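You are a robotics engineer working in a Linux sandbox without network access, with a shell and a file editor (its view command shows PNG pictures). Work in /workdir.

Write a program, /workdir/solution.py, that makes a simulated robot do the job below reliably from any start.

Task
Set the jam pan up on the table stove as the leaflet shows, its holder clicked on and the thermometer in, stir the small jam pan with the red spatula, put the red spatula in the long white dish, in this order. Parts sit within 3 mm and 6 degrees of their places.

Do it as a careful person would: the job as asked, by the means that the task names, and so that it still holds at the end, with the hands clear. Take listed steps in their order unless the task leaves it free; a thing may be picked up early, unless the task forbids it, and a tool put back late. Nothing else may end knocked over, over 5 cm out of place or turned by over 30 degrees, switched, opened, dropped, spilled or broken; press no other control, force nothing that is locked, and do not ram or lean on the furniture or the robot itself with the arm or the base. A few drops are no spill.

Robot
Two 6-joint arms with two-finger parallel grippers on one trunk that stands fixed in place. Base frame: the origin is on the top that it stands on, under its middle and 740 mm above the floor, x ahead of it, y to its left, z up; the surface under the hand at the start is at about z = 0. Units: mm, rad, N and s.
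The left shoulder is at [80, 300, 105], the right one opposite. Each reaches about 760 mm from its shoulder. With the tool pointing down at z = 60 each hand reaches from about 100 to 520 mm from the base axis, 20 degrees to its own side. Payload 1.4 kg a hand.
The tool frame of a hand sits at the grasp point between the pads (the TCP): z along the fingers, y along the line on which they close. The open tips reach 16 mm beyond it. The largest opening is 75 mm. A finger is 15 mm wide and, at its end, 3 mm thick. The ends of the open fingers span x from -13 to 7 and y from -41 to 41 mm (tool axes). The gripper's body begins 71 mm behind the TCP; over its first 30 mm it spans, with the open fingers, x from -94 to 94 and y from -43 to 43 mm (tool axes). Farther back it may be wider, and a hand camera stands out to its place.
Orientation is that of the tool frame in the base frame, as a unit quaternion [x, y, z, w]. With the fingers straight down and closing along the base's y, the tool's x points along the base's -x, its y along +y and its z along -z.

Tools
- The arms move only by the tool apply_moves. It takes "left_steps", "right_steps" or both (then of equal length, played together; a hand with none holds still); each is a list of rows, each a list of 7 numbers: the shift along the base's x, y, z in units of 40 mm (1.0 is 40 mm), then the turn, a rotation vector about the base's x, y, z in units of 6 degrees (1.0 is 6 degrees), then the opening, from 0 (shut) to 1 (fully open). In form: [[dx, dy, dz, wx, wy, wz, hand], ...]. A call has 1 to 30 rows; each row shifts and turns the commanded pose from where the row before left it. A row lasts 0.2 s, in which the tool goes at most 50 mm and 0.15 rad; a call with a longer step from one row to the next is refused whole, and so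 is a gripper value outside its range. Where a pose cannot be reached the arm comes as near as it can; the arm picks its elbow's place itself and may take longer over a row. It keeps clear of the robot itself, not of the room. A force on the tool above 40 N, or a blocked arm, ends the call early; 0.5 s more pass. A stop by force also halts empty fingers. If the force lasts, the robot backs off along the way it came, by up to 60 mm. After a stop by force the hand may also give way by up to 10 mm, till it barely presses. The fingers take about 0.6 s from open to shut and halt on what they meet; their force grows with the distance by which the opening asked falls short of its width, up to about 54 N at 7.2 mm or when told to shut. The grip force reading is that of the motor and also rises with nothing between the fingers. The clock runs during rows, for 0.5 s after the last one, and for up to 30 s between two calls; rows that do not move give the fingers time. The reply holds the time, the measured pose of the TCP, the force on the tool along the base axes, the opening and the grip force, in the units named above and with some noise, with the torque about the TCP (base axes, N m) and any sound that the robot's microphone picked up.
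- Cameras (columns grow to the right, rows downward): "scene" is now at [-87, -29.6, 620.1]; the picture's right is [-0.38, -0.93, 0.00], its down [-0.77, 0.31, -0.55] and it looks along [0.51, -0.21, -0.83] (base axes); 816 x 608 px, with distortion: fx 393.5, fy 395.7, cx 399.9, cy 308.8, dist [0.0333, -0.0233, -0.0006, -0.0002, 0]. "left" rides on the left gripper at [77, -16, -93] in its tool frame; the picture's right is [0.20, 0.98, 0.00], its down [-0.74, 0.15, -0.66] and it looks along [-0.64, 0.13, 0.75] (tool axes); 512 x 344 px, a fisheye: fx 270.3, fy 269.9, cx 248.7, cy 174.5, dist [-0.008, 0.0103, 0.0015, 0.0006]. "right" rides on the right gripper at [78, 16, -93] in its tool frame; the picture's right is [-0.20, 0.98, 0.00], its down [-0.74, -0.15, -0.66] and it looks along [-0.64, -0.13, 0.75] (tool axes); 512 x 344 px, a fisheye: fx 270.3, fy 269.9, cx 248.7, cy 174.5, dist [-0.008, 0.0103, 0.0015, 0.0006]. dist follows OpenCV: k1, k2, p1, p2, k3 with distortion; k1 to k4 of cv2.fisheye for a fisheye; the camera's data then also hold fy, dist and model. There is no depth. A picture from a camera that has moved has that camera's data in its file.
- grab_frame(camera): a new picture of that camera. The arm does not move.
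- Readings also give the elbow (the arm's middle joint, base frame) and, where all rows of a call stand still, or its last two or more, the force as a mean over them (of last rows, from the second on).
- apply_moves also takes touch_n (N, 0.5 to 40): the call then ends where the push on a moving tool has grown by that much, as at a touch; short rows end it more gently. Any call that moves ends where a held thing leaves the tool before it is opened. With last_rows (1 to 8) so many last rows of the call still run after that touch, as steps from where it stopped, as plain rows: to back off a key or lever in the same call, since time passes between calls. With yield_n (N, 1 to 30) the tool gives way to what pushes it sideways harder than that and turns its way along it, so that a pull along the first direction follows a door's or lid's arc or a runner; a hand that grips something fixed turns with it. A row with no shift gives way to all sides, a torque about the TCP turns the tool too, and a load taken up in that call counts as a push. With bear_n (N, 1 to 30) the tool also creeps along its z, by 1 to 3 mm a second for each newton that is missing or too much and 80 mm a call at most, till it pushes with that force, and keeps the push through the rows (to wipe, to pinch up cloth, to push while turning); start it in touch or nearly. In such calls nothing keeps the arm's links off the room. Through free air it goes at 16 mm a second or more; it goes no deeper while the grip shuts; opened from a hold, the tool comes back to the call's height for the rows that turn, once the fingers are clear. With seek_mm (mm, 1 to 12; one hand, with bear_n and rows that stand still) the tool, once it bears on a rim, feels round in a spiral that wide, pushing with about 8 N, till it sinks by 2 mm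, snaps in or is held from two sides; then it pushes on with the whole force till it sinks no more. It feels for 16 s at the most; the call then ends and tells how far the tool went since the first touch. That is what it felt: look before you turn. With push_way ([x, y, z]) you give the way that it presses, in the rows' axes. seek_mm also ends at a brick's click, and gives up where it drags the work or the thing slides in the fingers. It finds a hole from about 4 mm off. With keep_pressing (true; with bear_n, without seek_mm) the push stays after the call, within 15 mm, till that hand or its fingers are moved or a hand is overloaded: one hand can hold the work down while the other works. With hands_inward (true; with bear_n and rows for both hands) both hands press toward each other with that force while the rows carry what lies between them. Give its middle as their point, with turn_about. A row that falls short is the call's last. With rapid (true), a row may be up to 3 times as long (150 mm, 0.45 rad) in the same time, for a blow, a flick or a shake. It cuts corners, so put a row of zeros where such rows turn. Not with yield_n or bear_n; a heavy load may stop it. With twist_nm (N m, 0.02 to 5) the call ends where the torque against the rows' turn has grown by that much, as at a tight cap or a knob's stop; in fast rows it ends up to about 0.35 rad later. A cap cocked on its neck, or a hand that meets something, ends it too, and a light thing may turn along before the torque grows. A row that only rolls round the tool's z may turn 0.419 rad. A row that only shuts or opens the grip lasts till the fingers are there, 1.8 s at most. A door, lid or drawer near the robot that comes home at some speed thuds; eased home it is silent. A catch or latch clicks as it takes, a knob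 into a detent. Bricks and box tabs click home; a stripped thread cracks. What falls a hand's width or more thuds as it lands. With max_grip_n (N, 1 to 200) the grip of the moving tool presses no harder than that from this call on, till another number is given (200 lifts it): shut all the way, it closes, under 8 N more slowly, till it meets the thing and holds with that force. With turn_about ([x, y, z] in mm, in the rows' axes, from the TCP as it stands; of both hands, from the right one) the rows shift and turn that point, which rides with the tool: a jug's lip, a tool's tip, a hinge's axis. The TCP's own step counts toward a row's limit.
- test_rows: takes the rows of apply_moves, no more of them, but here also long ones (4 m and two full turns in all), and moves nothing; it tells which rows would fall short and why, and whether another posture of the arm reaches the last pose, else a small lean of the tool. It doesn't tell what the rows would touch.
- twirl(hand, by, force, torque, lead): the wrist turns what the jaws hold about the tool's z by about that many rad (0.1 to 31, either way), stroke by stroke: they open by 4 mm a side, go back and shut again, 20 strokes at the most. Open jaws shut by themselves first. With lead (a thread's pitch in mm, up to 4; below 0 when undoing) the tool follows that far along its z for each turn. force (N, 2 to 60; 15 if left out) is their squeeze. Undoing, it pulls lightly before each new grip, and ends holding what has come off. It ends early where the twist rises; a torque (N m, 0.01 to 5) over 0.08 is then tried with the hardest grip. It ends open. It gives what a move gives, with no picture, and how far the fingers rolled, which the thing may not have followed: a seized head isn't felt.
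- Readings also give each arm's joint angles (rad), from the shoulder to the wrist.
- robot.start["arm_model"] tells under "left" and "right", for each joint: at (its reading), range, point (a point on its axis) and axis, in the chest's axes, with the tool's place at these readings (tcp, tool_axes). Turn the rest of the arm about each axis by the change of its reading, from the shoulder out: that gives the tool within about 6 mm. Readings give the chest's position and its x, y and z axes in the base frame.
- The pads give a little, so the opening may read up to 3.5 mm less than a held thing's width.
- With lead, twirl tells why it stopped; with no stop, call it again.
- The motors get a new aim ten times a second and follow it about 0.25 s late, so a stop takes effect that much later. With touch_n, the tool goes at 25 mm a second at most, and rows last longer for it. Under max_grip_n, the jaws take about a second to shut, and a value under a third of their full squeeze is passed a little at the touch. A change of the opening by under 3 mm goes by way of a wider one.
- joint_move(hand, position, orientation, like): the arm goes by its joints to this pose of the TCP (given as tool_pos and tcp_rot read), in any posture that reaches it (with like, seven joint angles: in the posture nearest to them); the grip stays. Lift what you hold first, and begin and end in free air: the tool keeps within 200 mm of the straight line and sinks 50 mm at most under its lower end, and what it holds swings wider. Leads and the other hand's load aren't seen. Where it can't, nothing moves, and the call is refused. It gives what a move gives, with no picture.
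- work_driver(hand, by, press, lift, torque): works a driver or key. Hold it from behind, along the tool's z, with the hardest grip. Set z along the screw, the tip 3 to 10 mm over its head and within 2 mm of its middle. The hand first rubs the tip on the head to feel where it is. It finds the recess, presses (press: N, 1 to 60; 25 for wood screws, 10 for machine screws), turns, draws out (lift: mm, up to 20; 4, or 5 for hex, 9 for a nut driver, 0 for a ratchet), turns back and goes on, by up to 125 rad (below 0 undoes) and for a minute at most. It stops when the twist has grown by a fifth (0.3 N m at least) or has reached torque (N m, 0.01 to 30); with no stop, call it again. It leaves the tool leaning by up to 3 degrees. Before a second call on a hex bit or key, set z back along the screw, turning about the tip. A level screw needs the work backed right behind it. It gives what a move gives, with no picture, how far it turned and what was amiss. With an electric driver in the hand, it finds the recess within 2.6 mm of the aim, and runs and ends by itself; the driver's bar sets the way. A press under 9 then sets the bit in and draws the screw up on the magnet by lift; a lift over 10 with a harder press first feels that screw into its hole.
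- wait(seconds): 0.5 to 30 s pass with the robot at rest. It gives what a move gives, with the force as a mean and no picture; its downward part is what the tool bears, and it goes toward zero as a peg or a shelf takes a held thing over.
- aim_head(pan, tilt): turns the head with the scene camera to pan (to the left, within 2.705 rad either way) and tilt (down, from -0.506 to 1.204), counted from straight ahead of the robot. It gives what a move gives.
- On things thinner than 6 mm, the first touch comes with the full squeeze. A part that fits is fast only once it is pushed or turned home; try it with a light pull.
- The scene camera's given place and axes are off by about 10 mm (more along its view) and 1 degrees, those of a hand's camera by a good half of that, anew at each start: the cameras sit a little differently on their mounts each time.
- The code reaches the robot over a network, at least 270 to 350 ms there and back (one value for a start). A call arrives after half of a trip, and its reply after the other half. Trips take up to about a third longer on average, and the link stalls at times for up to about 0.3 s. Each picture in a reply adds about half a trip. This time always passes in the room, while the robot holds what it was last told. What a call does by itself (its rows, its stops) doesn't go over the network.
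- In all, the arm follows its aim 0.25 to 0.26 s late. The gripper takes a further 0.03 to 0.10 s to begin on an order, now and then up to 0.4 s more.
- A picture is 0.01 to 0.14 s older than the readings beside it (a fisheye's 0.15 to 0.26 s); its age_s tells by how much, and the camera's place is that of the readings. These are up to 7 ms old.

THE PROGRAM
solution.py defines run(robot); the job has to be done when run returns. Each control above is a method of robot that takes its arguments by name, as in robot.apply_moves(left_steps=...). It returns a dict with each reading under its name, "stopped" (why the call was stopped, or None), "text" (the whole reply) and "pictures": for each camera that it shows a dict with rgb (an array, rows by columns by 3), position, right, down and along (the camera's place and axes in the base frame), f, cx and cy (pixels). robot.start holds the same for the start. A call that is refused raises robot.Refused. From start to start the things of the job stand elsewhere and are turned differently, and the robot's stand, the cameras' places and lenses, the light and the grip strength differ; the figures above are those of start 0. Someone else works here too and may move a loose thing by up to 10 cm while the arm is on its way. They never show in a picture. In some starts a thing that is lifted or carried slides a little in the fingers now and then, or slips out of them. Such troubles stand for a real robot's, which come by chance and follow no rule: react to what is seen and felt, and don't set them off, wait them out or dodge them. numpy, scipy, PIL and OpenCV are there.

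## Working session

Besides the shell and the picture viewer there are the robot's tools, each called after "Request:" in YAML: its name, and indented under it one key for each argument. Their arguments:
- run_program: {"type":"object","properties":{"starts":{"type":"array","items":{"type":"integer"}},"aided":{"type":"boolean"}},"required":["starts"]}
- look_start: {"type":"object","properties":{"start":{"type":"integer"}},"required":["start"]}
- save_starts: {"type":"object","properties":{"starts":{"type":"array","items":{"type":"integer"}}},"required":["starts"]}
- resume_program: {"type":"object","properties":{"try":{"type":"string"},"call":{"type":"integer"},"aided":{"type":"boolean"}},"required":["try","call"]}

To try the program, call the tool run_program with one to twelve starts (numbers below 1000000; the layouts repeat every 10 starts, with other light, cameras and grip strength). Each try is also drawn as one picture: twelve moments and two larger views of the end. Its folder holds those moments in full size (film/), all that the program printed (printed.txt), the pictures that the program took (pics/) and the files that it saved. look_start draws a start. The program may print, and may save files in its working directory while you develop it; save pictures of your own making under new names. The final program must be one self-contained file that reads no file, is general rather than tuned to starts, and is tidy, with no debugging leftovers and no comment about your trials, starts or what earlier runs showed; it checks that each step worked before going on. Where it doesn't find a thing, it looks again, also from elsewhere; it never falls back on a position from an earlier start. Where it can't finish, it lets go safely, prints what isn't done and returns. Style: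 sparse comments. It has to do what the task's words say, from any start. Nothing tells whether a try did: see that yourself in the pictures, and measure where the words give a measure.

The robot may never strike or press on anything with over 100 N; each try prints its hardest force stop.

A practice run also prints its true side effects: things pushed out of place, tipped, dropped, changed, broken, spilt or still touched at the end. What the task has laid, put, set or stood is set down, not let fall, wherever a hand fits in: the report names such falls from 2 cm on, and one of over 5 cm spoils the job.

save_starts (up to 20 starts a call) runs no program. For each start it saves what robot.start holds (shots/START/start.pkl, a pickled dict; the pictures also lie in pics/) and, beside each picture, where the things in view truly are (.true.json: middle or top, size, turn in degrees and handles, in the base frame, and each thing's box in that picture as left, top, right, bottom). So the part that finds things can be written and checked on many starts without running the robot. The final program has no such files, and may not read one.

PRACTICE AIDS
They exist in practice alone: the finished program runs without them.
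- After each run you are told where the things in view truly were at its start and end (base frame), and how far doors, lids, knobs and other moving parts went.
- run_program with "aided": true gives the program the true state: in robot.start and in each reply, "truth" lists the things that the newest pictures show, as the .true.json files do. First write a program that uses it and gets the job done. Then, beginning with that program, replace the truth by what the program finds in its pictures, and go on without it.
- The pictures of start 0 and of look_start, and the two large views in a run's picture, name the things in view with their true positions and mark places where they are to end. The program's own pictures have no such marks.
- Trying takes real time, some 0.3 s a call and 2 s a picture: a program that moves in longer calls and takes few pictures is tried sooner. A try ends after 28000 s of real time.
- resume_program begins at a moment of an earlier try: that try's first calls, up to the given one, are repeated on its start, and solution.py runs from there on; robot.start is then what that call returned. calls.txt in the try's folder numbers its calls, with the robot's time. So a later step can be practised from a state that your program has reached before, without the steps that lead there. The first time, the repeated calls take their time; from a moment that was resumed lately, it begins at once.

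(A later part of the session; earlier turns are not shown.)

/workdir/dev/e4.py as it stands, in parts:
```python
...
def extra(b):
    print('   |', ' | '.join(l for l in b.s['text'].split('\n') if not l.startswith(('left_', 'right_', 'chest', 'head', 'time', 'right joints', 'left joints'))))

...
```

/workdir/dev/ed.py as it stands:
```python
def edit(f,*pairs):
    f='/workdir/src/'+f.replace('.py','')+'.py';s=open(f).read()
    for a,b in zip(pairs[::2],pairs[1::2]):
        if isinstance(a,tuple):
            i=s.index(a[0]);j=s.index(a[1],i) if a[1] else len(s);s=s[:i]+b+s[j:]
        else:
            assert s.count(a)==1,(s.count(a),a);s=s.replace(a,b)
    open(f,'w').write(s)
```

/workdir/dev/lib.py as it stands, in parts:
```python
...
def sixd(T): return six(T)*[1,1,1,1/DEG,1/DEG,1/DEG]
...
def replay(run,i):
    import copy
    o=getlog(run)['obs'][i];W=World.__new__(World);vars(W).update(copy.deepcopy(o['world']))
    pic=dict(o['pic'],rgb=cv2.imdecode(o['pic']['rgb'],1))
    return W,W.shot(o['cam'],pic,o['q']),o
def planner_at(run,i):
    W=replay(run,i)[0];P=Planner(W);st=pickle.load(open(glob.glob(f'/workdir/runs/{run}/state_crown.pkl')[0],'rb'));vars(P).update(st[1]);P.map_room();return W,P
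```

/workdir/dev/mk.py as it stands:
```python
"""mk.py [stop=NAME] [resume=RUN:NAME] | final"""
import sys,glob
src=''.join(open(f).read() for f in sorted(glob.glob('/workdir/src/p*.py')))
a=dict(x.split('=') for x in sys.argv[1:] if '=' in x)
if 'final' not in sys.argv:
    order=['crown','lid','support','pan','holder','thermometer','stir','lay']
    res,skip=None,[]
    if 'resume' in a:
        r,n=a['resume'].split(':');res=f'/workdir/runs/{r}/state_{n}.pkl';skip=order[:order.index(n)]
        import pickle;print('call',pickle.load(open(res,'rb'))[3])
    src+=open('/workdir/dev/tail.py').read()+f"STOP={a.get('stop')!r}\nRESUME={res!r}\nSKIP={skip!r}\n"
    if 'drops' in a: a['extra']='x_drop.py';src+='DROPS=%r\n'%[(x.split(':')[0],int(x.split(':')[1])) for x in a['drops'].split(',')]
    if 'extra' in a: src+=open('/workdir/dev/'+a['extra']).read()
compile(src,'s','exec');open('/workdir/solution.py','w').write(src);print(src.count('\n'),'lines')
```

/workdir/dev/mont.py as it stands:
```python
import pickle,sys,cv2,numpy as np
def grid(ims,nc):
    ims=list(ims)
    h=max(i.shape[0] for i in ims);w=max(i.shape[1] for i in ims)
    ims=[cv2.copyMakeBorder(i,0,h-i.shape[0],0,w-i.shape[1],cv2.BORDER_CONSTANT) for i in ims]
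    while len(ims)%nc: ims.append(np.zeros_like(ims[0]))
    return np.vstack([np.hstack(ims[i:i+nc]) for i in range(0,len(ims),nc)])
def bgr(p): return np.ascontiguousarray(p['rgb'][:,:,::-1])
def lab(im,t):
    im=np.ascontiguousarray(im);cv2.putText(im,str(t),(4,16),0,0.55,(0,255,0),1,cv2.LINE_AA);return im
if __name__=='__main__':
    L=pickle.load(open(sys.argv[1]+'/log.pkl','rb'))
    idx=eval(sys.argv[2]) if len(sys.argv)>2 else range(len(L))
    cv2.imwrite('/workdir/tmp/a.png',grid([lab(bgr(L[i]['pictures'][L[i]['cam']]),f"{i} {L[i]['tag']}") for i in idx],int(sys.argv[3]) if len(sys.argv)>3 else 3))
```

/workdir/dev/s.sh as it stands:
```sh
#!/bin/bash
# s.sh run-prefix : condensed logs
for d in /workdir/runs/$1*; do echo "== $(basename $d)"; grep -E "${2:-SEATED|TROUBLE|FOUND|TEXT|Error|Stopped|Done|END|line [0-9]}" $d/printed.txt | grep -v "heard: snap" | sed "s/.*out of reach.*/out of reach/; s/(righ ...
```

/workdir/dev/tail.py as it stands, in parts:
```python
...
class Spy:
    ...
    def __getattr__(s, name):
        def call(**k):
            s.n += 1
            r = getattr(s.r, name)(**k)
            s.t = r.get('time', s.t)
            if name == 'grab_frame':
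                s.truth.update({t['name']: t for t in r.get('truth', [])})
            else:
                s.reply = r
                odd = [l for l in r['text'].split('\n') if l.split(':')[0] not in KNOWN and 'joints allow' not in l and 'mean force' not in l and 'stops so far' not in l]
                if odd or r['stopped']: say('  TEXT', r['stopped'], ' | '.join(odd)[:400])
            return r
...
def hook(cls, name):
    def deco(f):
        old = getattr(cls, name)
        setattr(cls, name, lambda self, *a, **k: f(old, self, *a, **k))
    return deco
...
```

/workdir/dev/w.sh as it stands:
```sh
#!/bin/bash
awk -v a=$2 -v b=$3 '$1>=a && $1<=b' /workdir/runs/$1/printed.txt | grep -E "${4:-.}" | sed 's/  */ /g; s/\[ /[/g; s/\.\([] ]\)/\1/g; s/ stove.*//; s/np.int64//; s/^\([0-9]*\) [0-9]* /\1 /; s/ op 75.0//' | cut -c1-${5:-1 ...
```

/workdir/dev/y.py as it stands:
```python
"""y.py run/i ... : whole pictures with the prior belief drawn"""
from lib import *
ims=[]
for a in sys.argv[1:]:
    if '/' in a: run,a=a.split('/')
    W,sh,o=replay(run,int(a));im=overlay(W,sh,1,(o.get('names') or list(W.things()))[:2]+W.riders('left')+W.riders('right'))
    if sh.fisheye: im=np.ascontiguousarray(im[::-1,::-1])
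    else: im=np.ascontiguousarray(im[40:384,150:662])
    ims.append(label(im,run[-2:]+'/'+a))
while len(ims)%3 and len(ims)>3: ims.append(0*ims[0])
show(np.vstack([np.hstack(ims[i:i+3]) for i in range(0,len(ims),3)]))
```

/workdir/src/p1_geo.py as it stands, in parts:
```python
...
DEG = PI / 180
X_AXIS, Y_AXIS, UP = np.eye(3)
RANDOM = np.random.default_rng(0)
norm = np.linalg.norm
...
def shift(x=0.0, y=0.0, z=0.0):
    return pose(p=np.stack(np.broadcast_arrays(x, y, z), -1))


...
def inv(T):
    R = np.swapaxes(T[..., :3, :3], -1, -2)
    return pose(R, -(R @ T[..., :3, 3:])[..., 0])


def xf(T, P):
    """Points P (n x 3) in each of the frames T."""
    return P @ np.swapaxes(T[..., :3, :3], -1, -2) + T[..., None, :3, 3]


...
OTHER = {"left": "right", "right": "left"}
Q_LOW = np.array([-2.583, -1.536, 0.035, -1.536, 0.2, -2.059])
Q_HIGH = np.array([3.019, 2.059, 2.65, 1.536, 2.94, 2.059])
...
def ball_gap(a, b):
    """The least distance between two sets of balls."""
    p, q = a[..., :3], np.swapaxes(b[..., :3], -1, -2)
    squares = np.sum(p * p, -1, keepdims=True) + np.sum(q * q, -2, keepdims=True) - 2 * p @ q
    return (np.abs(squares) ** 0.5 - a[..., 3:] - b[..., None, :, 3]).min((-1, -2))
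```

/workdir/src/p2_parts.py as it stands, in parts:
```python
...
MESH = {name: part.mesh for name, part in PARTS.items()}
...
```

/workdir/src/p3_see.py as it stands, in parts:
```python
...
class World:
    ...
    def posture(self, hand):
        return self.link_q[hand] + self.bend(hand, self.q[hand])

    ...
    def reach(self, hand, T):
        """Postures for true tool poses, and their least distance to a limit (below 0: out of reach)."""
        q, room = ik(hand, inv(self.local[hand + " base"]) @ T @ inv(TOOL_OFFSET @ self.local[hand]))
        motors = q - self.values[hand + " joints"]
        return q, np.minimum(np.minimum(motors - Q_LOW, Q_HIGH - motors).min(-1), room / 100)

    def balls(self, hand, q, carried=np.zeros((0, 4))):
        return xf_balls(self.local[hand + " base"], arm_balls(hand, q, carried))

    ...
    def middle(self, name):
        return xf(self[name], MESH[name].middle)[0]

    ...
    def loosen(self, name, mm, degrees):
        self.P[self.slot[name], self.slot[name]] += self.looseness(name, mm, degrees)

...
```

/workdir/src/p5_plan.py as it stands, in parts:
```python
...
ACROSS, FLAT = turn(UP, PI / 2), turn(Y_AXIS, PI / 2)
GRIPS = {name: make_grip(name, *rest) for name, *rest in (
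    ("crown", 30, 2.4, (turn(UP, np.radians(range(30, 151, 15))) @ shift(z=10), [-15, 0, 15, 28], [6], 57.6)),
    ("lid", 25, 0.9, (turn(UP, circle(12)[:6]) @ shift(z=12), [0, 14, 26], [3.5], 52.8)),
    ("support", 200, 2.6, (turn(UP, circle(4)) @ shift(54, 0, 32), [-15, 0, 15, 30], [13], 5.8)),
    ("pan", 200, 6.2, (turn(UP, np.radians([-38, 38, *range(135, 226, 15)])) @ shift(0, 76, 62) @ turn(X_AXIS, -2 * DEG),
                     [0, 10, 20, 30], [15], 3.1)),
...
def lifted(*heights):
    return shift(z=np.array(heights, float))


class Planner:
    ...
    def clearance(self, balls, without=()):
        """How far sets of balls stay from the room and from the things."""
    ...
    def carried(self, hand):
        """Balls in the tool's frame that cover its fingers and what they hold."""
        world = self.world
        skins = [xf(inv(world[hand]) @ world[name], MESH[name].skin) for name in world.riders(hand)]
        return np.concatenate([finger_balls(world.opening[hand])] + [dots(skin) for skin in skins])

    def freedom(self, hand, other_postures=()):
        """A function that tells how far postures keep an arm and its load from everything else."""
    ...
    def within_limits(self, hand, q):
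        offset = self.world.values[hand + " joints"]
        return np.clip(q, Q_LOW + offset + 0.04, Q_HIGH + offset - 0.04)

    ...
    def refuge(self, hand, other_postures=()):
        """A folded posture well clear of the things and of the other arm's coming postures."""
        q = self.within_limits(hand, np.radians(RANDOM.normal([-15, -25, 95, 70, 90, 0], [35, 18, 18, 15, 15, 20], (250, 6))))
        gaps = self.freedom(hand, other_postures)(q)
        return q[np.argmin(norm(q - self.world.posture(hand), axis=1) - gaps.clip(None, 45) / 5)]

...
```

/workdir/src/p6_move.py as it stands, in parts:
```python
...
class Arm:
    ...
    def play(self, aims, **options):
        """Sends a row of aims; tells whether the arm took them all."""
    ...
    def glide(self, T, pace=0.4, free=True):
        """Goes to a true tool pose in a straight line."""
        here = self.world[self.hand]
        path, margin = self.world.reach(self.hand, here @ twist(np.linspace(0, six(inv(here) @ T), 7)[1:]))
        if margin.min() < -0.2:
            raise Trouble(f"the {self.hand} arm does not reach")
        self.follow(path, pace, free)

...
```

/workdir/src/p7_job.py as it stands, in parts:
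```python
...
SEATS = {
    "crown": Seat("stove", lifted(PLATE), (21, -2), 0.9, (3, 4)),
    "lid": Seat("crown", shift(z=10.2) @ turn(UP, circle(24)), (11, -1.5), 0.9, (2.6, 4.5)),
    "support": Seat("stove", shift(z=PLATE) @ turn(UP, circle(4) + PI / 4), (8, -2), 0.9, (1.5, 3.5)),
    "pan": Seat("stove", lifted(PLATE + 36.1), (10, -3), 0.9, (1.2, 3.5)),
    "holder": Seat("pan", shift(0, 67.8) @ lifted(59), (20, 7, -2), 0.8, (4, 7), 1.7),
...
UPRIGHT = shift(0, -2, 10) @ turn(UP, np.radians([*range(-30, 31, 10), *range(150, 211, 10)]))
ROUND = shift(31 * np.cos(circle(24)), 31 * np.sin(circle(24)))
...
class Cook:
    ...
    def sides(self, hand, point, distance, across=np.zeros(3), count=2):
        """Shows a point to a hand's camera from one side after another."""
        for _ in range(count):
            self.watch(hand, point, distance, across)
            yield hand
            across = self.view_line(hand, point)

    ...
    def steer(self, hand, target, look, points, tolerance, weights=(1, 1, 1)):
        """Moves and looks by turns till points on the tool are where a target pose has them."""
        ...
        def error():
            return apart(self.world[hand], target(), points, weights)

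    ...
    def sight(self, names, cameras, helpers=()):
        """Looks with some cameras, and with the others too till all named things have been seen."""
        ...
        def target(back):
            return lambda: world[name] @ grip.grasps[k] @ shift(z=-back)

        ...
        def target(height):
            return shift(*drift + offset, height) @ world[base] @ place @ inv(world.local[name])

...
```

```bash
cd /workdir/dev; cat > t1.py <<'E'
from lib import *
W,P=planner_at('026_start127',155)
k=7;hand='right'
tool=lambda o: W["pan"] @ o @ UPRIGHT[k] @ inv(W.local["spatula"])
ring=W.reach(hand,tool(ROUND))[0]
B=W.balls(hand,ring);L=W.balls('left',W.posture('left'),P.carried('left'))
print(ball_gap(B,L).round());print(P.clearance(B[:,3:],['spatula']).round())
print(W['right'].round(2),W['left'].round(2),W['thermometer'].round(1))
E
python t1.py; grep -n "def arm_balls" -A32 ../src/p1_geo.py;  grep -n "def palm_balls" -A12 ../src/p1_geo.py
```

```text
[-0.  5.  7. 13. 19. 27. 34. 39. 43. 45. 46. 45. 43. 40. 35. 30. 24. 18. 11.  4. -2. -6. -7. -4.]
[26. 30. 34. 37. 39. 38. 34. 30. 25. 20. 16. 12.  6.  4.  5. 10.  9.  9.  9. 10. 12. 14. 18. 22.]
[[  -0.01    0.36    0.93  408.68]
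 [  -0.      0.93   -0.36 -266.37]
 [  -1.     -0.01   -0.01  400.03]
 [   0.      0.      0.      1.  ]] [[  -0.76    0.61    0.22  290.11]
 [   0.05    0.39   -0.92 -135.47]
 [  -0.65   -0.69   -0.33  324.55]
 [   0.      0.      0.      1.  ]] [[   0.2    1.     0.   349.3]
 [  -1.     0.2    0.  -281.2]
 [   0.    -0.     1.    96.7]
 [   0.     0.     0.     1. ]]
188:def arm_balls(hand, q, carried):
189-    """Balls (x, y, z, radius) that cover an arm, followed by those that its tool carries."""
190-    frames = link_frames(hand, q)
191-    groups = [(1, np.array([(0, 0, z, 38) for z in (0, 55, 110, 165, 215)] + [(0, 0, 264, 50)])),
192-              (2, np.array([(45, 0, 50, 50), (100, 0, 60, 42), (150, 0, 60, 40), (200, 0, 60, 40), (245, 0, 60, 42)])),
193-              (3, np.array([(35, 0, 0, 36), (74, 0, 40, 40)])), (6, np.r_[palm_balls(hand), carried])]
194-    return np.concatenate([xf_balls(frames[i], balls) for i, balls in groups], -2)
195-
196-
197-def dots(P):
198-    return np.concatenate([P, 0 * P[..., :1]], -1)
199-
200-
201-def xf_balls(T, balls):
202-    centres = xf(T, balls[..., :3])
203-    return np.concatenate([centres, np.broadcast_to(balls[..., 3:], centres[..., :1].shape)], -1)
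204-
205-
206-def ball_gap(a, b):
207-    """The least distance between two sets of balls."""
208-    p, q = a[..., :3], np.swapaxes(b[..., :3], -1, -2)
209-    squares = np.sum(p * p, -1, keepdims=True) + np.sum(q * q, -2, keepdims=True) - 2 * p @ q
210-    return (np.abs(squares) ** 0.5 - a[..., 3:] - b[..., None, :, 3]).min((-1, -2))
211-
212-
181:def palm_balls(hand):
182-    y = -18 * SIDE[hand]
183-    return np.array([(x, y, -82, 23) for x, y in product((-72, -40, -8), (-38, 0, 38))]
184-                    + [(-44, 0, -125, 32), (-44, 0, -166, 34), (85, y, -102, 20), (55, y * 0.7, -110, 12),
185-                       (25, y * 0.4, -116, 12), (0, y * 0.2, -120, 12)], float)
186-
187-
188-def arm_balls(hand, q, carried):
189-    """Balls (x, y, z, radius) that cover an arm, followed by those that its tool carries."""
190-    frames = link_frames(hand, q)
191-    groups = [(1, np.array([(0, 0, z, 38) for z in (0, 55, 110, 165, 215)] + [(0, 0, 264, 50)])),
192-              (2, np.array([(45, 0, 50, 50), (100, 0, 60, 42), (150, 0, 60, 40), (200, 0, 60, 40), (245, 0, 60, 42)])),
193-              (3, np.array([(35, 0, 0, 36), (74, 0, 40, 40)])), (6, np.r_[palm_balls(hand), carried])]
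```

```bash
cd /workdir/dev; cat > e.py <<'E'
from ed import edit
edit('p5_plan',
'def lookout(self, hand, point, across, least, room):','def lookout(self, hand, point, across, least, room, other_postures):',
'gaps, screen = self.freedom(hand), world','gaps, screen = self.freedom(hand, other_postures), world',
'''                return q[k[free.argmax()]]
        return self.refuge(hand)''','''                return q[k[free.argmax()]]
        return self.refuge(hand, other_postures)''',
'(shift(z=[120, 160, 187]) @ FLAT, range(0, 360, 10), [14], 9.5)','(shift(z=[120, 160, 187]) @ FLAT, range(0, 360, 10), [14], 10)')
edit('p7_job',
'def watch(self, hand, point, distance=170, across=np.zeros(3)):','def watch(self, hand, point, distance, across, other_postures=()):',
'''                    route = self.planner.route(hand, self.planner.lookout(hand, point, across, distance, room))
''','''                    posture = self.planner.lookout(hand, point, across, distance, room, other_postures)
                    route = self.planner.route(hand, posture)
''',
'across=np.zeros(3), count=2):','across=np.zeros(3), count=2, other_postures=()):',
'self.watch(hand, point, distance, across)','self.watch(hand, point, distance, across, other_postures)',
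'''            for _ in self.sides(other, world.middle(base) + 25 * UP, 150 + 0.8 * MESH[base].radius, world[base][:3, 0]):
''','''            spot, descent = world.middle(base) + 25 * UP, world.reach(hand, lifted(0, rise / 2) @ target(0))[0]
            for _ in self.sides(other, spot, 150 + 0.8 * MESH[base].radius, world[base][:3, 0], other_postures=descent):
''',
'''                blocked = error[2] > (height + 4.5 if height > 0 else seat.play[1])
                if blocked:
''','''                blocked = error[2] > (0.62 * height + 0.38 * rise if height > 0 else seat.play[1])
                if blocked == (height > 0):
''',
'(90, 68, -1), 1.1, (5, 5), 3.5)','(90, 66, -1, -7, -13), 1.1, (5, 4), 3.5)',
'into it, the last one beyond it;','into it, below 0 till it is down;',
('''        world.loosen("spatula", 1, 1)''','''        arm.glide(tool(shift()), free=False)'''),
'''        world.loosen("spatula", 1, 1)
        spot, across = world.middle("pan") + 100 * UP, world["spatula"][:3, :2] @ [0.7, 0.7]
        for _ in self.sides(OTHER[hand], spot, 220, across, other_postures=ring()[::4]):
            look()
        self.steer(hand, lambda: tool(shift(z=70)), look, xf(world.local["spatula"], skin[skin[:, 2] < 10]), 3)
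''',
'np.tile(ring, (8, 1))','np.tile(ring(), (8, 1))',
'''        def look():
            self.sight(["spatula", "pan"]''','''        def ring():
            return self.planner.within_limits(hand, world.reach(hand, tool(ROUND))[0])

        def look():
            self.sight(["spatula", "pan"]''',
'''        world.loosen(name, 1, 1)
        for hand, count''','''        world.loosen(name, 2 if name == "pan" else 1, 1)
        for hand, count''',
('''    steps = [("find the parts"''','''    for i, (_, step)'''),
'''    steps = [("find the parts", cook.survey)]
    for name, seat in SEATS.items():
        steps.append((f"seat the {name}", partial(cook.fit, name)))
        if seat.base in ("pan", "holder"):
            steps.append((f"check the pan under the {name}", cook.check_pan))
    steps += [("stir the jam", cook.stir), ("put the spatula in the dish", cook.lay),
              ("check the end state", partial(cook.check_pan, 0.8)), ("take the hands away", cook.withdraw)]
''')
E
python e.py; grep -n "loosen" ../src/p7_job.py | head -20
```

```text
158:                    world.loosen(name, 6, 12)
251:        world.loosen(name, 1, 2)
274:                world.loosen(name, 0.2, 0.2)
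283:        world.loosen(name, 1, 1)
297:                world.loosen(name, 0.5, 0.5)
365:        world.loosen(name, 2 if name == "pan" else 1, 1)
426:        world.loosen("spatula", 1, 1)
```

```bash
cd /workdir/dev; cat x_drop.py; cat > x_pan.py <<'E'
FORCED=[]
@hook(Cook, 'seated')
def _(old, C, n, *a):
    if n == 'pan' and C.world.parent['thermometer'] == 'holder' and not FORCED:
        return False
    return old(C, n, *a)
@hook(Cook, 'take')
def _(old, C, n, *a):
    if n == 'pan' and C.world.parent['thermometer'] == 'holder': FORCED.append(1)
    return old(C, n, *a)
E
cd ..; python dev/mk.py extra=x_pan.py
```

```text
DROPS=dict(DROPS)
@hook(Cook,'take')
def _(old,C,name,hand,k):
    W=C.world;free=not W.holder_of(name);old(C,name,hand,k)
    if free and W.holder_of(name) and DROPS.get(name,0)>0:
        XR=np.random.default_rng(int(abs(W.q[hand]).sum()*1e5))
        DROPS[name]-=1;A=C.arms[hand];far=XR.random()<.6 and name!='pan'
        d=unit((W.middle('stove')-W.middle(name))[:2])*XR.uniform(0,70)+XR.normal(0,12,2)
        with suppress(Trouble): A.glide(shift(*d*far,XR.uniform(-5,10)+25*far)@W[hand],.5)
        A.grip(W.opening[hand]+6);raise Trouble('INJECTED '+name)
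@hook(Cook,'search')
def _(old,C,name):
    t0=time.process_time()
    try: old(C,name)
    finally:
        t=SPY.truth.get(TRUE.get(name,[0])[0]);W=C.world
        if t and name in W.local: say('FOUND?',W.middle(name).round(),'tilt %.0f'%(np.arccos(W[name][2,2]*.9999)/DEG),'TRUE',t['centre'],t['yaw'],t['tilt'],t['foot_top_z'],'cpu %.0f'%(time.process_time()-t0))
2115 lines
```

Request:
run_program:
  starts: [130,131,134,138]
  aided: true

```text
start 130: the program ran to its end; ended at 1063 s after 598 calls; force stops 0; side effects: none; picture: runs/027_start130/film.png
truly, at the start (base frame, mm): table stove middle [329.0, -255.0, 36.0], turned 99.0 degrees; brass burner crown middle [354.0, -507.0, 18.0], turned -18.0 degrees; small burner lid middle [449.0, -503.0, 20.0], turned -178.0 degrees; pan support middle [218.0, 33.0, 32.0], turned -51.0 degrees; small jam pan middle [471.0, 72.0, 48.0], turned -91.0 degrees; sugar thermometer middle [368.0, -687.0, 28.0], turned -88.0 degrees; thermometer holder middle [246.0, -511.0, 40.0], turned -88.0 degrees; red spatula middle [358.0, -602.0, 28.0], turned -88.0 degrees; stove dish top [595.0, -630.0, 4.0], turned -90.0 degrees; blue t-shirt middle [354.0, 310.0, 32.0], its own corners (two of the hem, then the upper outer ends) [[350.0, 389.0, 1.0], [358.0, 317.0, 1.0], [256.0, 261.0, 1.0], [431.0, 365.0, 1.0]], the middle of its top edge [332.0, 226.0, 5.0], 20% lying open; tool board middle [367.0, -587.0, 20.0], turned -88.0 degrees; green jar cloth middle [628.0, 315.0, 15.0], its own corners [[594.0, 358.0, 3.0], [609.0, 224.0, 35.0], [683.0, 219.0, 10.0], [699.0, 363.0, 1.0]], 39% lying open; pan board middle [379.0, 49.0, 5.0], turned -91.0 degrees; checked tea towel middle [330.0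, -828.0, 26.0], its own corners [[342.0, -760.0, 1.0], [235.0, -794.0, 1.0], [270.0, -888.0, 1.0], [355.0, -780.0, 38.0]], 21% lying open
truly, at the end (base frame, mm): table stove middle [329.0, -255.0, 36.0], turned 99.0 degrees; pan support middle [322.0, -255.0, 78.0], turned -82.0 degrees; small jam pan middle [320.0, -256.0, 130.0], turned 99.0 degrees; sugar thermometer middle [262.0, -266.0, 199.0], turned -81.0 degrees; thermometer holder middle [256.0, -266.0, 167.0], turned 99.0 degrees; red spatula middle [595.0, -625.0, 9.0], turned 179.0 degrees; stove dish top [595.0, -630.0, 4.0], turned -90.0 degrees; pan board middle [379.0, 49.0, 5.0], turned -91.0 degrees; blue t-shirt middle [354.0, 310.0, 32.0], its own corners (two of the hem, then the upper outer ends) [[350.0, 389.0, 1.0], [358.0, 317.0, 1.0], [256.0, 261.0, 1.0], [431.0, 365.0, 1.0]], the middle of its top edge [332.0, 226.0, 5.0], 20% lying open

start 131: the program ran to its end; ended at 759 s after 394 calls; force stops 0; side effects: none; picture: runs/027_start131/film.png
truly, at the start (base frame, mm): table stove middle [273.0, 44.0, 36.0], turned 166.0 degrees; brass burner crown middle [347.0, -210.0, 18.0], turned -17.0 degrees; small burner lid middle [442.0, -206.0, 20.0], turned -177.0 degrees; pan support middle [257.0, 362.0, 32.0], turned 128.0 degrees; small jam pan middle [481.0, 385.0, 48.0], turned -90.0 degrees; sugar thermometer middle [362.0, -390.0, 28.0], turned -87.0 degrees; thermometer holder middle [239.0, -215.0, 40.0], turned -87.0 degrees; red spatula middle [351.0, -305.0, 28.0], turned -87.0 degrees; stove dish top [595.0, -330.0, 4.0], turned -90.0 degrees; tool board middle [360.0, -290.0, 20.0], turned -87.0 degrees; pan board middle [390.0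, 360.0, 5.0], turned -90.0 degrees; long white dish middle [595.0, -330.0, 8.0], turned -90.0 degrees; checked tea towel middle [330.0, -528.0, 26.0], its own corners [[342.0, -460.0, 1.0], [235.0, -494.0, 1.0], [270.0, -588.0, 1.0], [355.0, -480.0, 38.0]], 21% lying open; blue t-shirt middle [354.0, 610.0, 32.0], its own corners (two of the hem, then the upper outer ends) [[350.0, 689.0, 1.0], [358.0, 617.0, 1.0], [256.0, 561.0, 1.0], [431.0, 665.0, 1.0]], the middle of its top edge [332.0, 526.0, 5.0], 20% lying open; table stove leaflet middle [670.0, 45.0, 133.0], turned -90.0 degrees; green jar cloth middle [628.0, 615.0, 15.0], its own corners [[594.0, 658.0, 3.0], [609.0, 524.0, 35.0], [683.0, 519.0, 10.0], [699.0, 663.0, 1.0]], 39% lying open
truly, at the end (base frame, mm): table stove middle [273.0, 44.0, 36.0], turned 166.0 degrees; pan support middle [269.0, 38.0, 78.0], turned 76.0 degrees; small jam pan middle [271.0, 35.0, 130.0], turned 166.0 degrees; sugar thermometer middle [256.0, -22.0, 199.0], turned -14.0 degrees; thermometer holder middle [254.0, -27.0, 167.0], turned 166.0 degrees; red spatula middle [597.0, -330.0, 9.0], turned 0.0 degrees; stove dish top [595.0, -330.0, 4.0], turned -90.0 degrees; tool board middle [360.0, -290.0, 20.0], turned -87.0 degrees; long white dish middle [595.0, -330.0, 8.0], turned -90.0 degrees; checked tea towel middle [330.0, -528.0, 26.0], its own corners [[342.0, -460.0, 1.0], [235.0, -494.0, 1.0], [270.0, -588.0, 1.0], [355.0, -480.0, 38.0]], 21% lying open; table stove leaflet middle [670.0, 45.0, 133.0], turned -90.0 degrees

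start 134: the program ran to its end; ended at 2014 s after 548 calls; force stops 0; side effects: none; picture: runs/027_start134/film.png
truly, at the start (base frame, mm): table stove middle [383.0, -242.0, 36.0], turned -75.0 degrees; brass burner crown middle [363.0, -504.0, 18.0], turned -19.0 degrees; small burner lid middle [458.0, -503.0, 20.0], turned -179.0 degrees; pan support middle [253.0, 75.0, 32.0], turned 9.0 degrees; small jam pan middle [481.0, 85.0, 48.0], turned -90.0 degrees; sugar thermometer middle [372.0, -684.0, 28.0], turned -89.0 degrees; thermometer holder middle [255.0, -505.0, 40.0], turned -89.0 degrees; red spatula middle [364.0, -599.0, 28.0], turned -89.0 degrees; stove dish top [595.0, -630.0, 4.0], turned -90.0 degrees; blue t-shirt middle [353.0, 310.0, 32.0], its own corners (two of the hem, then the upper outer ends) [[350.0, 389.0, 1.0], [358.0, 317.0, 1.0], [256.0, 261.0, 1.0], [431.0, 365.0, 1.0]], the middle of its top edge [332.0, 226.0, 5.0], 20% lying open; tool board middle [374.0, -584.0, 20.0], turned -89.0 degrees; green jar cloth middle [628.0, 315.0, 15.0], its own corners [[594.0, 358.0, 3.0], [609.0, 224.0, 35.0], [683.0, 219.0, 10.0], [699.0, 363.0, 1.0]], 39% lying open; pan board middle [390.0, 60.0, 5.0], turned -90.0 degrees; checked tea towel middle [330.0, -828.0, 26.0], its own corners [[342.0, -760.0, 1.0], [235.0, -794.0, 1.0], [270.0, -888.0, 1.0], [355.0, -780.0, 38.0]], 21% lying open
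truly, at the end (base frame, mm): table stove middle [383.0, -242.0, 36.0], turned -75.0 degrees; pan support middle [388.0, -240.0, 78.0], turned -76.0 degrees; small jam pan middle [392.0, -241.0, 130.0], turned -76.0 degrees; sugar thermometer middle [390.0, -633.0, 25.0], turned -179.0 degrees; thermometer holder middle [455.0, -224.0, 167.0], turned -76.0 degrees; red spatula middle [364.0, -598.0, 29.0], turned -90.0 degrees; stove dish top [595.0, -630.0, 4.0], turned -90.0 degrees; tool board middle [374.0, -584.0, 20.0], turned -89.0 degrees; checked tea towel middle [330.0, -828.0, 26.0], its own corners [[342.0, -760.0, 1.0], [235.0, -794.0, 1.0], [270.0, -888.0, 1.0], [355.0, -780.0, 38.0]], 21% lying open; long white dish middle [595.0, -630.0, 8.0], turned -90.0 degrees; pan board middle [390.0, 60.0, 5.0], turned -90.0 degrees

start 138: the program ran to its end; ended at 949 s after 491 calls; force stops 0; side effects: none; picture: runs/027_start138/film.png
truly, at the start (base frame, mm): table stove middle [305.0, -264.0, 36.0], turned 15.0 degrees; brass burner crown middle [365.0, -495.0, 18.0], turned -20.0 degrees; small burner lid middle [460.0, -495.0, 20.0], turned 180.0 degrees; pan support middle [244.0, 44.0, 32.0], turned -110.0 degrees; small jam pan middle [454.0, 80.0, 48.0], turned -91.0 degrees; sugar thermometer middle [373.0, -675.0, 28.0], turned -90.0 degrees; thermometer holder middle [257.0, -495.0, 40.0], turned -90.0 degrees; red spatula middle [365.0, -590.0, 28.0], turned -90.0 degrees; stove dish top [595.0, -630.0, 4.0], turned -90.0 degrees; blue t-shirt middle [354.0, 310.0, 32.0], its own corners (two of the hem, then the upper outer ends) [[350.0, 389.0, 1.0], [358.0, 317.0, 1.0], [256.0, 261.0, 1.0], [431.0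, 365.0, 1.0]], the middle of its top edge [332.0, 226.0, 5.0], 20% lying open; tool board middle [375.0, -575.0, 20.0], turned -90.0 degrees; green jar cloth middle [628.0, 315.0, 15.0], its own corners [[594.0, 358.0, 3.0], [609.0, 224.0, 35.0], [683.0, 219.0, 10.0], [699.0, 363.0, 1.0]], 39% lying open; pan board middle [363.0, 57.0, 5.0], turned -91.0 degrees; checked tea towel middle [330.0, -828.0, 26.0], its own corners [[342.0, -760.0, 1.0], [235.0, -794.0, 1.0], [270.0, -888.0, 1.0], [355.0, -780.0, 38.0]], 21% lying open
truly, at the end (base frame, mm): table stove middle [305.0, -264.0, 36.0], turned 15.0 degrees; pan support middle [303.0, -257.0, 78.0], turned -165.0 degrees; small jam pan middle [304.0, -255.0, 130.0], turned 15.0 degrees; sugar thermometer middle [289.0, -198.0, 199.0], turned 15.0 degrees; thermometer holder middle [287.0, -192.0, 167.0], turned 14.0 degrees; red spatula middle [597.0, -629.0, 9.0], turned -1.0 degrees; stove dish top [595.0, -630.0, 4.0], turned -90.0 degrees; pan board middle [363.0, 57.0, 5.0], turned -91.0 degrees; blue t-shirt middle [354.0, 310.0, 32.0], its own corners (two of the hem, then the upper outer ends) [[350.0, 389.0, 1.0], [358.0, 317.0, 1.0], [256.0, 261.0, 1.0], [431.0, 365.0, 1.0]], the middle of its top edge [332.0, 226.0, 5.0], 20% lying open
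```

```bash
cd /workdir; dev/s.sh 027 "SEATED.*False|SEATED pan|TROUBLE|FOUND|TEXT|Error|Stopped|Done|line [0-9]"
```

```text
== 027_start130
134 pan True [1.3 0.6 -0.3] [0 -0 0.5] TRUE [2.6 0.5] yaw 1 tilt 0 z [92, 167]
199 pan False [1.6 1.1 -0.3] [0 -0.1 0.7] TRUE [2.7 1.5] yaw 1 tilt 0 z [92, 167]
238 pan True [-0.6 0.4 -0.1] [0 -0.1 -0.7] TRUE [-0.4 1 ] yaw 0 tilt 0 z [92, 167]
246 pan True [-0.9 0.9 -0.2] [-0 -0 -0.4] TRUE [-0.4 1 ] yaw 0 tilt 0 z [92, 167]
399 TROUBLE the thermometer does not go down into its place
499 pan True [-0.2 0.6 -0.2] [-0 -0 -0.6] TRUE [0.4 -0.2] yaw 0 tilt 0 z [92, 167]
506 pan True [0 1.1 -0.1] [-0 0 -0.3] TRUE [0.4 -0.2] yaw 0 tilt 0 z [92, 167]
596 pan True [-0 0.7 -0.2] [0 -0 -0.3] TRUE [0.4 -0.2] yaw 0 tilt 0 z [92, 167]
Done: the stove is set up, the jam is stirred and the spatula lies in the dish.
== 027_start131
91 TROUBLE the left hand has lost its load
92 TEXT stopped in row 1 SLIP
104 FOUND pan [495.3 387.2 8.4 -0 0.5 -94.9]
134 pan True [0.7 -0.7 0 ] [-0 -0 -0.5] TRUE [0 -1] yaw 0 tilt 0 z [92, 167]
207 pan True [0.5 -1.6 -0.3] [-0.1 -0.1 -0.3] TRUE [0 -1] yaw 0 tilt 0 z [92, 167]
323 pan True [-0.5 -0.4 0 ] [0 0 -0.1] TRUE [-0.2 0 ] yaw -1 tilt 0 z [92, 167]
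330 pan True [0.5 -0.5 -0.3] [-0.1 0 -0.5] TRUE [-0.2 0 ] yaw -1 tilt 0 z [92, 167]
392 pan True [0.2 -0.8 -0.1] [-0 -0 -0.5] TRUE [-0.2 0 ] yaw 0 tilt 0 z [92, 167]
Done: the stove is set up, the jam is stirred and the spatula lies in the dish.
== 027_start134
25 TEXT stopped in row 6 SLIP
25 TROUBLE the right arm stopped in row 6 SLIP
43 FOUND crown [357.8 -507.4 9.4 0.5 -0.6 -22.7]
100 TEXT stopped in row 10 SLIP
100 TROUBLE the right arm stopped in row 10 SLIP
108 FOUND support [241.2 -4.1 10.7 0.1 0.2 37.6]
170 pan True [1.3 0.2 0.4] [-0 0.1 -1 ] TRUE [0.4 0 ] yaw -1 tilt 0 z [92, 167]
216 pan True [1.2 -0.6 -0 ] [-0 0.1 -0.6] TRUE [1.4 -0.2] yaw -1 tilt 0 z [92, 167]
231 TEXT stopped in row 8 SLIP
231 TROUBLE the right arm stopped in row 8 SLIP
284 TROUBLE the thermometer is nowhere to be seen
336 TROUBLE the thermometer is nowhere to be seen
389 TROUBLE the thermometer is nowhere to be seen
438 TROUBLE the thermometer is nowhere to be seen
490 TROUBLE the thermometer is nowhere to be seen
540 TROUBLE the thermometer is nowhere to be seen
out of reach
Stopped because the right arm falls short of its aim.
== 027_start138
28 TEXT stopped in row 8 SLIP
28 TROUBLE the right arm stopped in row 8 SLIP
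41 FOUND crown [363.1 -485 7.4 -0.6 -0.1 -19.2]
54 TEXT stopped in row 6 SLIP
54 TROUBLE the right arm stopped in row 6 SLIP
73 FOUND crown [365.4 -483.9 9 0.9 0.3 -21.2]
205 pan True [-0.5 0.5 -0.1] [0.1 0 -0.6] TRUE [-0.6 0.3] yaw -1 tilt 0 z [92, 167]
250 pan True [-0.7 0.2 -0 ] [0 0 -0.8] TRUE [-0.6 0.3] yaw -1 tilt 0 z [92, 167]
366 pan True [0.3 -0.3 0.2] [0 -0.1 0.3] TRUE [1.4 -0.2] yaw 0 tilt 0 z [92, 167]
373 pan True [0.9 -0.1 -0.1] [0.1 0 0.6] TRUE [1.4 -0.2] yaw 0 tilt 0 z [92, 167]
387 TEXT None the left forearm leant on something, up to 33 N | hardest press of base, trunk or arm so far: 33 N
388 TEXT None the left forearm leant on something, up to 35 N | hardest press of base, trunk or arm so far: 35 N
388 TROUBLE the left arm touches something
389 TEXT None the left forearm leant on something, up to 5 N | hardest press of base, trunk or arm so far: 35 N
390 TEXT None the left forearm leant on something, up to 21 N | hardest press of base, trunk or arm so far: 35 N
391 TEXT None hardest press of base, trunk or arm so far: 35 N
391 TROUBLE the left arm touches something
392 TEXT None hardest press of base, trunk or arm so far: 35 N
393 TEXT None hardest press of base, trunk or arm so far: 35 N
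394 TEXT None hardest press of base, trunk or arm so far: 35 N
397 TEXT None hardest press of base, trunk or arm so far: 35 N
398 TEXT None hardest press of base, trunk or arm so far: 35 N
401 TEXT None hardest press of base, trunk or arm so far: 35 N
403 TEXT None hardest press of base, trunk or arm so far: 35 N
404 TEXT None hardest press of base, trunk or arm so far: 35 N
405 TEXT None hardest press of base, trunk or arm so far: 35 N
408 TEXT None hardest press of base, trunk or arm so far: 35 N
409 TEXT None hardest press of base, trunk or arm so far: 35 N
410 TEXT None hardest press of base, trunk or arm so far: 35 N
412 TEXT None hardest press of base, trunk or arm so far: 35 N
414 TEXT None hardest press of base, trunk or arm so far: 35 N
416 TEXT None hardest press of base, trunk or arm so far: 35 N
417 TEXT None hardest press of base, trunk or arm so far: 35 N
418 TEXT None hardest press of base, trunk or arm so far: 35 N
420 TEXT None hardest press of base, trunk or arm so far: 35 N
421 TEXT None hardest press of base, trunk or arm so far: 35 N
422 TEXT None hardest press of base, trunk or arm so far: 35 N
424 TEXT None hardest press of base, trunk or arm so far: 35 N
425 TEXT None hardest press of base, trunk or arm so far: 35 N
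427 TEXT None hardest press of base, trunk or arm so far: 35 N
429 TEXT None hardest press of base, trunk or arm so far: 35 N
430 TEXT None hardest press of base, trunk or arm so far: 35 N
431 TEXT None hardest press of base, trunk or arm so far: 35 N
433 TEXT None hardest press of base, trunk or arm so far: 35 N
434 TEXT None hardest press of base, trunk or arm so far: 35 N
435 TEXT None hardest press of base, trunk or arm so far: 35 N
438 TEXT None hardest press of base, trunk or arm so far: 35 N
441 TEXT None hardest press of base, trunk or arm so far: 35 N
442 TEXT None hardest press of base, trunk or arm so far: 35 N
445 TEXT None hardest press of base, trunk or arm so far: 35 N
446 TEXT None hardest press of base, trunk or arm so far: 35 N
447 TEXT None hardest press of base, trunk or arm so far: 35 N
448 TEXT None hardest press of base, trunk or arm so far: 35 N
449 TEXT None hardest press of base, trunk or arm so far: 35 N
450 TEXT None hardest press of base, trunk or arm so far: 35 N
451 TEXT None hardest press of base, trunk or arm so far: 35 N
452 TEXT None hardest press of base, trunk or arm so far: 35 N
453 TEXT None hardest press of base, trunk or arm so far: 35 N
455 TEXT None hardest press of base, trunk or arm so far: 35 N
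456 TEXT None hardest press of base, trunk or arm so far: 35 N
458 TEXT None hardest press of base, trunk or arm so far: 35 N
459 TEXT None hardest press of base, trunk or arm so far: 35 N
460 TEXT None hardest press of base, trunk or arm so far: 35 N
462 TEXT None hardest press of base, trunk or arm so far: 35 N
463 TEXT None hardest press of base, trunk or arm so far: 35 N
464 TEXT None hardest press of base, trunk or arm so far: 35 N
465 TEXT None hardest press of base, trunk or arm so far: 35 N
467 TEXT None hardest press of base, trunk or arm so far: 35 N
468 TEXT None hardest press of base, trunk or arm so far: 35 N
469 TEXT None hardest press of base, trunk or arm so far: 35 N
471 TEXT None hardest press of base, trunk or arm so far: 35 N
472 TEXT None hardest press of base, trunk or arm so far: 35 N
474 TEXT None hardest press of base, trunk or arm so far: 35 N
476 TEXT None hardest press of base, trunk or arm so far: 35 N
478 TEXT None hardest press of base, trunk or arm so far: 35 N
479 TEXT None hardest press of base, trunk or arm so far: 35 N
481 TEXT None hardest press of base, trunk or arm so far: 35 N
483 TEXT None hardest press of base, trunk or arm so far: 35 N
485 TEXT None hardest press of base, trunk or arm so far: 35 N
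487 TEXT None hardest press of base, trunk or arm so far: 35 N
489 pan True [0.7 0.1 -0.1] [-0 -0 0.3] TRUE [1.4 -0.2] yaw 0 tilt 0 z [92, 167]
490 TEXT None hardest press of base, trunk or arm so far: 35 N
491 TEXT None hardest press of base, trunk or arm so far: 35 N
Done: the stove is set up, the jam is stirred and the spatula lies in the dish.
```

```bash
cd /workdir/dev; sed -i "s/and 'stops so far' not in l/and 'so far' not in l/" tail.py; sed -i 's/grep -v "heard: snap"/grep -v "heard: snap\\|None hardest"/' s.sh; ./w.sh 027_start138 373 394 "" 150; python y.py 027_start138/178 179 180
```

```text
373 see#160 scene pan 0.87/0.87 d0.4
373 SEATED pan True [0.9 -0.1 -0.1] [0.1 0 0.6] TRUE [1.4 -0.2] yaw 0 tilt 0 z [92.0, 167.0]
373 STATE stir cpu 150
373 PLAN spatula ('take', 'right', (12))
374 go r 10 [369 -588 85] off [-1.6 1.4 -2.4] F [-7 5 -3] op 42.0
375 see#161 right spatu 0.92/0.68 d2.9
376 go r 4 [367 -585 54] off [-0.4 0.6 -4.3] F [6 -4 2] op 42.0
377 go r 1 [368 -586 61] off [0.3 0.2 2.5] F [2 0 -1] op 42.0
378 see#162 right spatu 0.97/0.69 d0.5
378 steer 3 calls [0.3 0.1 2.6 -0.2 0.3 -0.2]
379 go r 4 [368 -586 34] off [0 -0.6 1.2] F [1 -1 2] op 42.0
380 go r 5 [368 -586 33] off [0.2 -0.1 0.2] F [-7 5 -3] op 42.0
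381 see#163 right spatu 0.87/0.63 d0.6
381 steer 3 calls [0.4 0.1 0.6 -0.1 -0.1 0.6]
382 grip right (0, 200) 15.9 56.1
383 go r 5 [369 -587 64] off [0.4 -0.6 0.1] F [-5 4 -3] op 15.9
384 see#164 right spatu 0.81/0.44 d1.3
384 PLAN spatula ('pass', 'right', (79))
385 go r 22 [287 -70 377] off [-0.7 -0.6 3.3] F [2 -1 3] op 15.9
386 go l 14 [252 3 258] off [-8 -5.5 -9.7] F [0 0 -2] op 41.7
387 TEXT None the left forearm leant on something, up to 33 N | hardest press of base, trunk or arm so far: 33 N
388 TEXT None the left forearm leant on something, up to 35 N | hardest press of base, trunk or arm so far: 35 N
388 TROUBLE the left arm touches something
389 TEXT None the left forearm leant on something, up to 5 N | hardest press of base, trunk or arm so far: 35 N
389 grip right (0, 200) 15.9 56.2
389 PLAN spatula ('pass', 'right', (76))
390 TEXT None the left forearm leant on something, up to 21 N | hardest press of base, trunk or arm so far: 35 N
391 TEXT None hardest press of base, trunk or arm so far: 35 N
391 TROUBLE the left arm touches something
392 TEXT None hardest press of base, trunk or arm so far: 35 N
392 grip right (0, 200) 15.9 56.0
392 PLAN spatula ('pass', 'right', (50))
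393 TEXT None hardest press of base, trunk or arm so far: 35 N
393 go r 11 [217 -31 364] off [0.2 1.4 0.5] F [2 2 2] op 15.9
394 TEXT None hardest press of base, trunk or arm so far: 35 N
394 go l 14 [143 98 407] off [-3 2.6 -5.8] F [0 -0 3] op 41.7
```

```bash
cd /workdir/dev; sed -n 385,391p ../runs/027_start138/calls.txt | cut -c1-400; cat > t1.py <<'E'
from lib import *
W,P=planner_at('027_start138',164)
k=79;g=GRIPS['spatula']
print(sixd(g.grasps[k]), Q_LOW/DEG,Q_HIGH/DEG)
print(W.values['left joints']/DEG)
W2,_,o=replay('027_start138',165);print(o['n'])
E
python t1.py; sed -n 100,180p ../src/p1_geo.py; ls ../runs/027_start138/pics | sed -n 1,3p;  ls ../runs/027_start138/pics | wc -l
```

```text
385 711.7 s apply_moves
386 715.7 s apply_moves
387 719.6 s apply_moves
388 720.6 s joint_move
389 722.2 s apply_moves
390 729.6 s apply_moves
391 730.6 s joint_move
[  0.    12.   229.57  69.28  69.28 -69.28] [-147.99  -88.01    2.01  -88.01   11.46 -117.97] [172.98 117.97 151.83  88.01 168.45 117.97]
[ 0.01  0.91  0.01 -1.09  0.59 -1.04]
395
Q_HIGH = np.array([3.019, 2.059, 2.65, 1.536, 2.94, 2.059])
BACKLASH = np.radians([0.2, 0.04, 0.02, 0.06, 0.14, 0.17])
TOOL_OFFSET, TOOL_NOISE = shift(-0.9), spread(0.8, 0.2)
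LINK_WEIGHTS = [(1, 12.8, [0, 0, 132]), (2, 9.8, [120, 0, 55]), (3, 4.4, [60, 0, 5]), (4, 3.9, [35, 0, 0]),
                (5, 6.4, [85, 0, -15])]
MOUNT = {"left": pose(rot(np.radians([-34.34, -28.04, 74.67])), [77.5, -16, -93.2]),
         "right": pose(rot(np.radians([-29.51, -36.3, 96.8])), [77.5, 16, -93.2])}


def read_joints(reply, hand):
    return np.delete(reply[hand + "_joint angles"], 2)


def joint_axes(hand):
    s = SIDE[hand]
    return np.array([-s * UP, Y_AXIS, Y_AXIS, Y_AXIS, s * UP, -s * X_AXIS])


def link_frames(hand, q):
    offsets = [[60, 300 * SIDE[hand], 105], [20, 0, 0], [0, 0, 264], [245, 0, 60], [74, 0, 0], [0, 0, 0]]
    angles = q - np.array([0, 0, PI / 2, 0, PI / 2, 0])
    frames = [np.eye(4)]
    for i, axis in enumerate(joint_axes(hand)):
        frames.append(frames[-1] @ pose(rot(angles[..., i, None] * axis), offsets[i]))
    return frames[1:] + [frames[-1] @ shift(166.3, 0, -44) @ turn(Y_AXIS, PI / 2)]


def fk(hand, q):
    return link_frames(hand, q)[-1]


def ik(hand, T):
    """Joint angles for tool poses, and how much nearer or farther the wrist could be."""
    s, R = SIDE[hand], T[..., :3, :3]
    wrist = T[..., :3, 3] - 44 * R[..., 0] - 166.3 * R[..., 2] - [60, 300 * s, 105]
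    yaw, radius = np.arctan2(wrist[..., 1], wrist[..., 0]), np.hypot(wrist[..., 0], wrist[..., 1])
    cos, sin = np.cos(yaw)[..., None], np.sin(yaw)[..., None]
    ahead, across = cos * R[..., 0, :] + sin * R[..., 1, :], cos * R[..., 1, :] - sin * R[..., 0, :]
    pitch = np.arctan2(-R[..., 2, 2], ahead[..., 2])
    x, z = radius - 20 - 74 * np.cos(pitch), wrist[..., 2] + 74 * np.sin(pitch)
    a, b, d = 264.0, np.hypot(245, 60), np.hypot(x, z)
    lean = np.arctan2(x, z) - np.arccos(np.clip((a * a + d * d - b * b) / (2 * a * d), -1, 1))
    fore = np.arctan2(a * np.cos(lean) - z, x - a * np.sin(lean)) + np.arctan2(60, 245)
    q = np.stack([-s * yaw, lean, fore - lean + PI / 2, wrap(pitch - fore),
                  PI / 2 + s * np.arcsin(np.clip(across[..., 2], -1, 1)),
                  -s * np.arctan2(across[..., 0], across[..., 1])], -1)
    return q, np.minimum(a + b - 4 - d, radius - 70)


def joint_twists(hand, frames):
    frames = np.array(frames[:6])
    axes = np.einsum("ijk,ik->ij", frames[:, :3, :3], joint_axes(hand))
    return np.c_[np.cross(frames[:, :3, 3], axes), axes].T


def torques(hand, q, weights):
    """Joint torques in N m from weights, each given as link, newtons and place on that link."""
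    frames = link_frames(hand, q)
    twists = joint_twists(hand, frames)
    return sum(-newtons * np.r_[UP, np.cross(xf(frames[link], np.array(at))[0], UP)] @ twists * (np.arange(6) <= link)
               for link, newtons, at in weights) / 1000


def own_load(hand, q):
    return torques(hand, q, LINK_WEIGHTS) - [0, 5, 5.3, 0.5, 0, 0]


def finger_back(z):
    return -5.8 - 0.888 * (14.8 - z)


def finger_thickness(z):
    return np.interp(z, [-53.3, -11.8, 14.8], [24.7, 7.5, 2.7])


def finger_balls(opening):
    return np.array([(x, side * (opening / 2 + y), z, 0.5)
                     for z, n in ((15.5, 2), (6, 3), (-6, 3), (-20, 3), (-36, 4), (-53, 4))
                     for x in np.linspace(finger_back(z), 7, n) for y in (0, finger_thickness(z)) for side in (1, -1)])


000_left.json
000_left.png
000_right.json
406
```

```bash
cd /workdir/dev; ls ../runs/027_start138/pics | tail -130 | head -40 | tr '\n' ' '; ls ../runs/027_start138/film; cat > t1.py <<'E'
from lib import *
W,P=planner_at('027_start138',164)
# find left postures with the tcp near the approach point and show self gaps
q=RANDOM.uniform(Q_LOW,Q_HIGH,(1500000,6));T=W.tool('left',q);k=norm(T[:,:3,3]-[260,8,268],axis=1)<12
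print(np.c_[q[k]/DEG,T[k][:,:3,2]*100].round()[:25])
E
python t1.py
```

```text
356_left.json 356_left.png 357_scene.json 357_scene.png 359_right.json 359_right.png 361_right.json 361_right.png 366_right.json 366_right.png 369_right.json 369_right.png 372_right.json 372_right.png 375_scene.json 375_scene.png 377_left.json 377_left.png 378_right.json 378_right.png 380_left.json 380_left.png 381_right.json 381_right.png 385_left.json 385_left.png 386_right.json 386_right.png 388_left.json 388_left.png 389_right.json 389_right.png 394_left.json 394_left.png 395_right.json 395_right.png 397_left.json 397_left.png 398_right.json 398_right.png 00_0s.png
01_63s.png
02_107s.png
03_161s.png
04_262s.png
05_357s.png
06_472s.png
07_609s.png
08_687s.png
09_758s.png
10_832s.png
11_949s.png
[[ 68. -31. 141. -15. 129.  50.  88. -48.  -5.]
 [ 74. -20. 119.  13. 140.  -3.  91. -36. -23.]
 [ 31. -17. 150. -69.  27. -22. -11. -97.  20.]]
```

```bash
cd /workdir; cat > solution.py <<'E'
def run(robot):
    print(robot.start["text"])
    for c in ("scene","left","right"): robot.grab_frame(camera=c)
E
```

```text
(no output)
```

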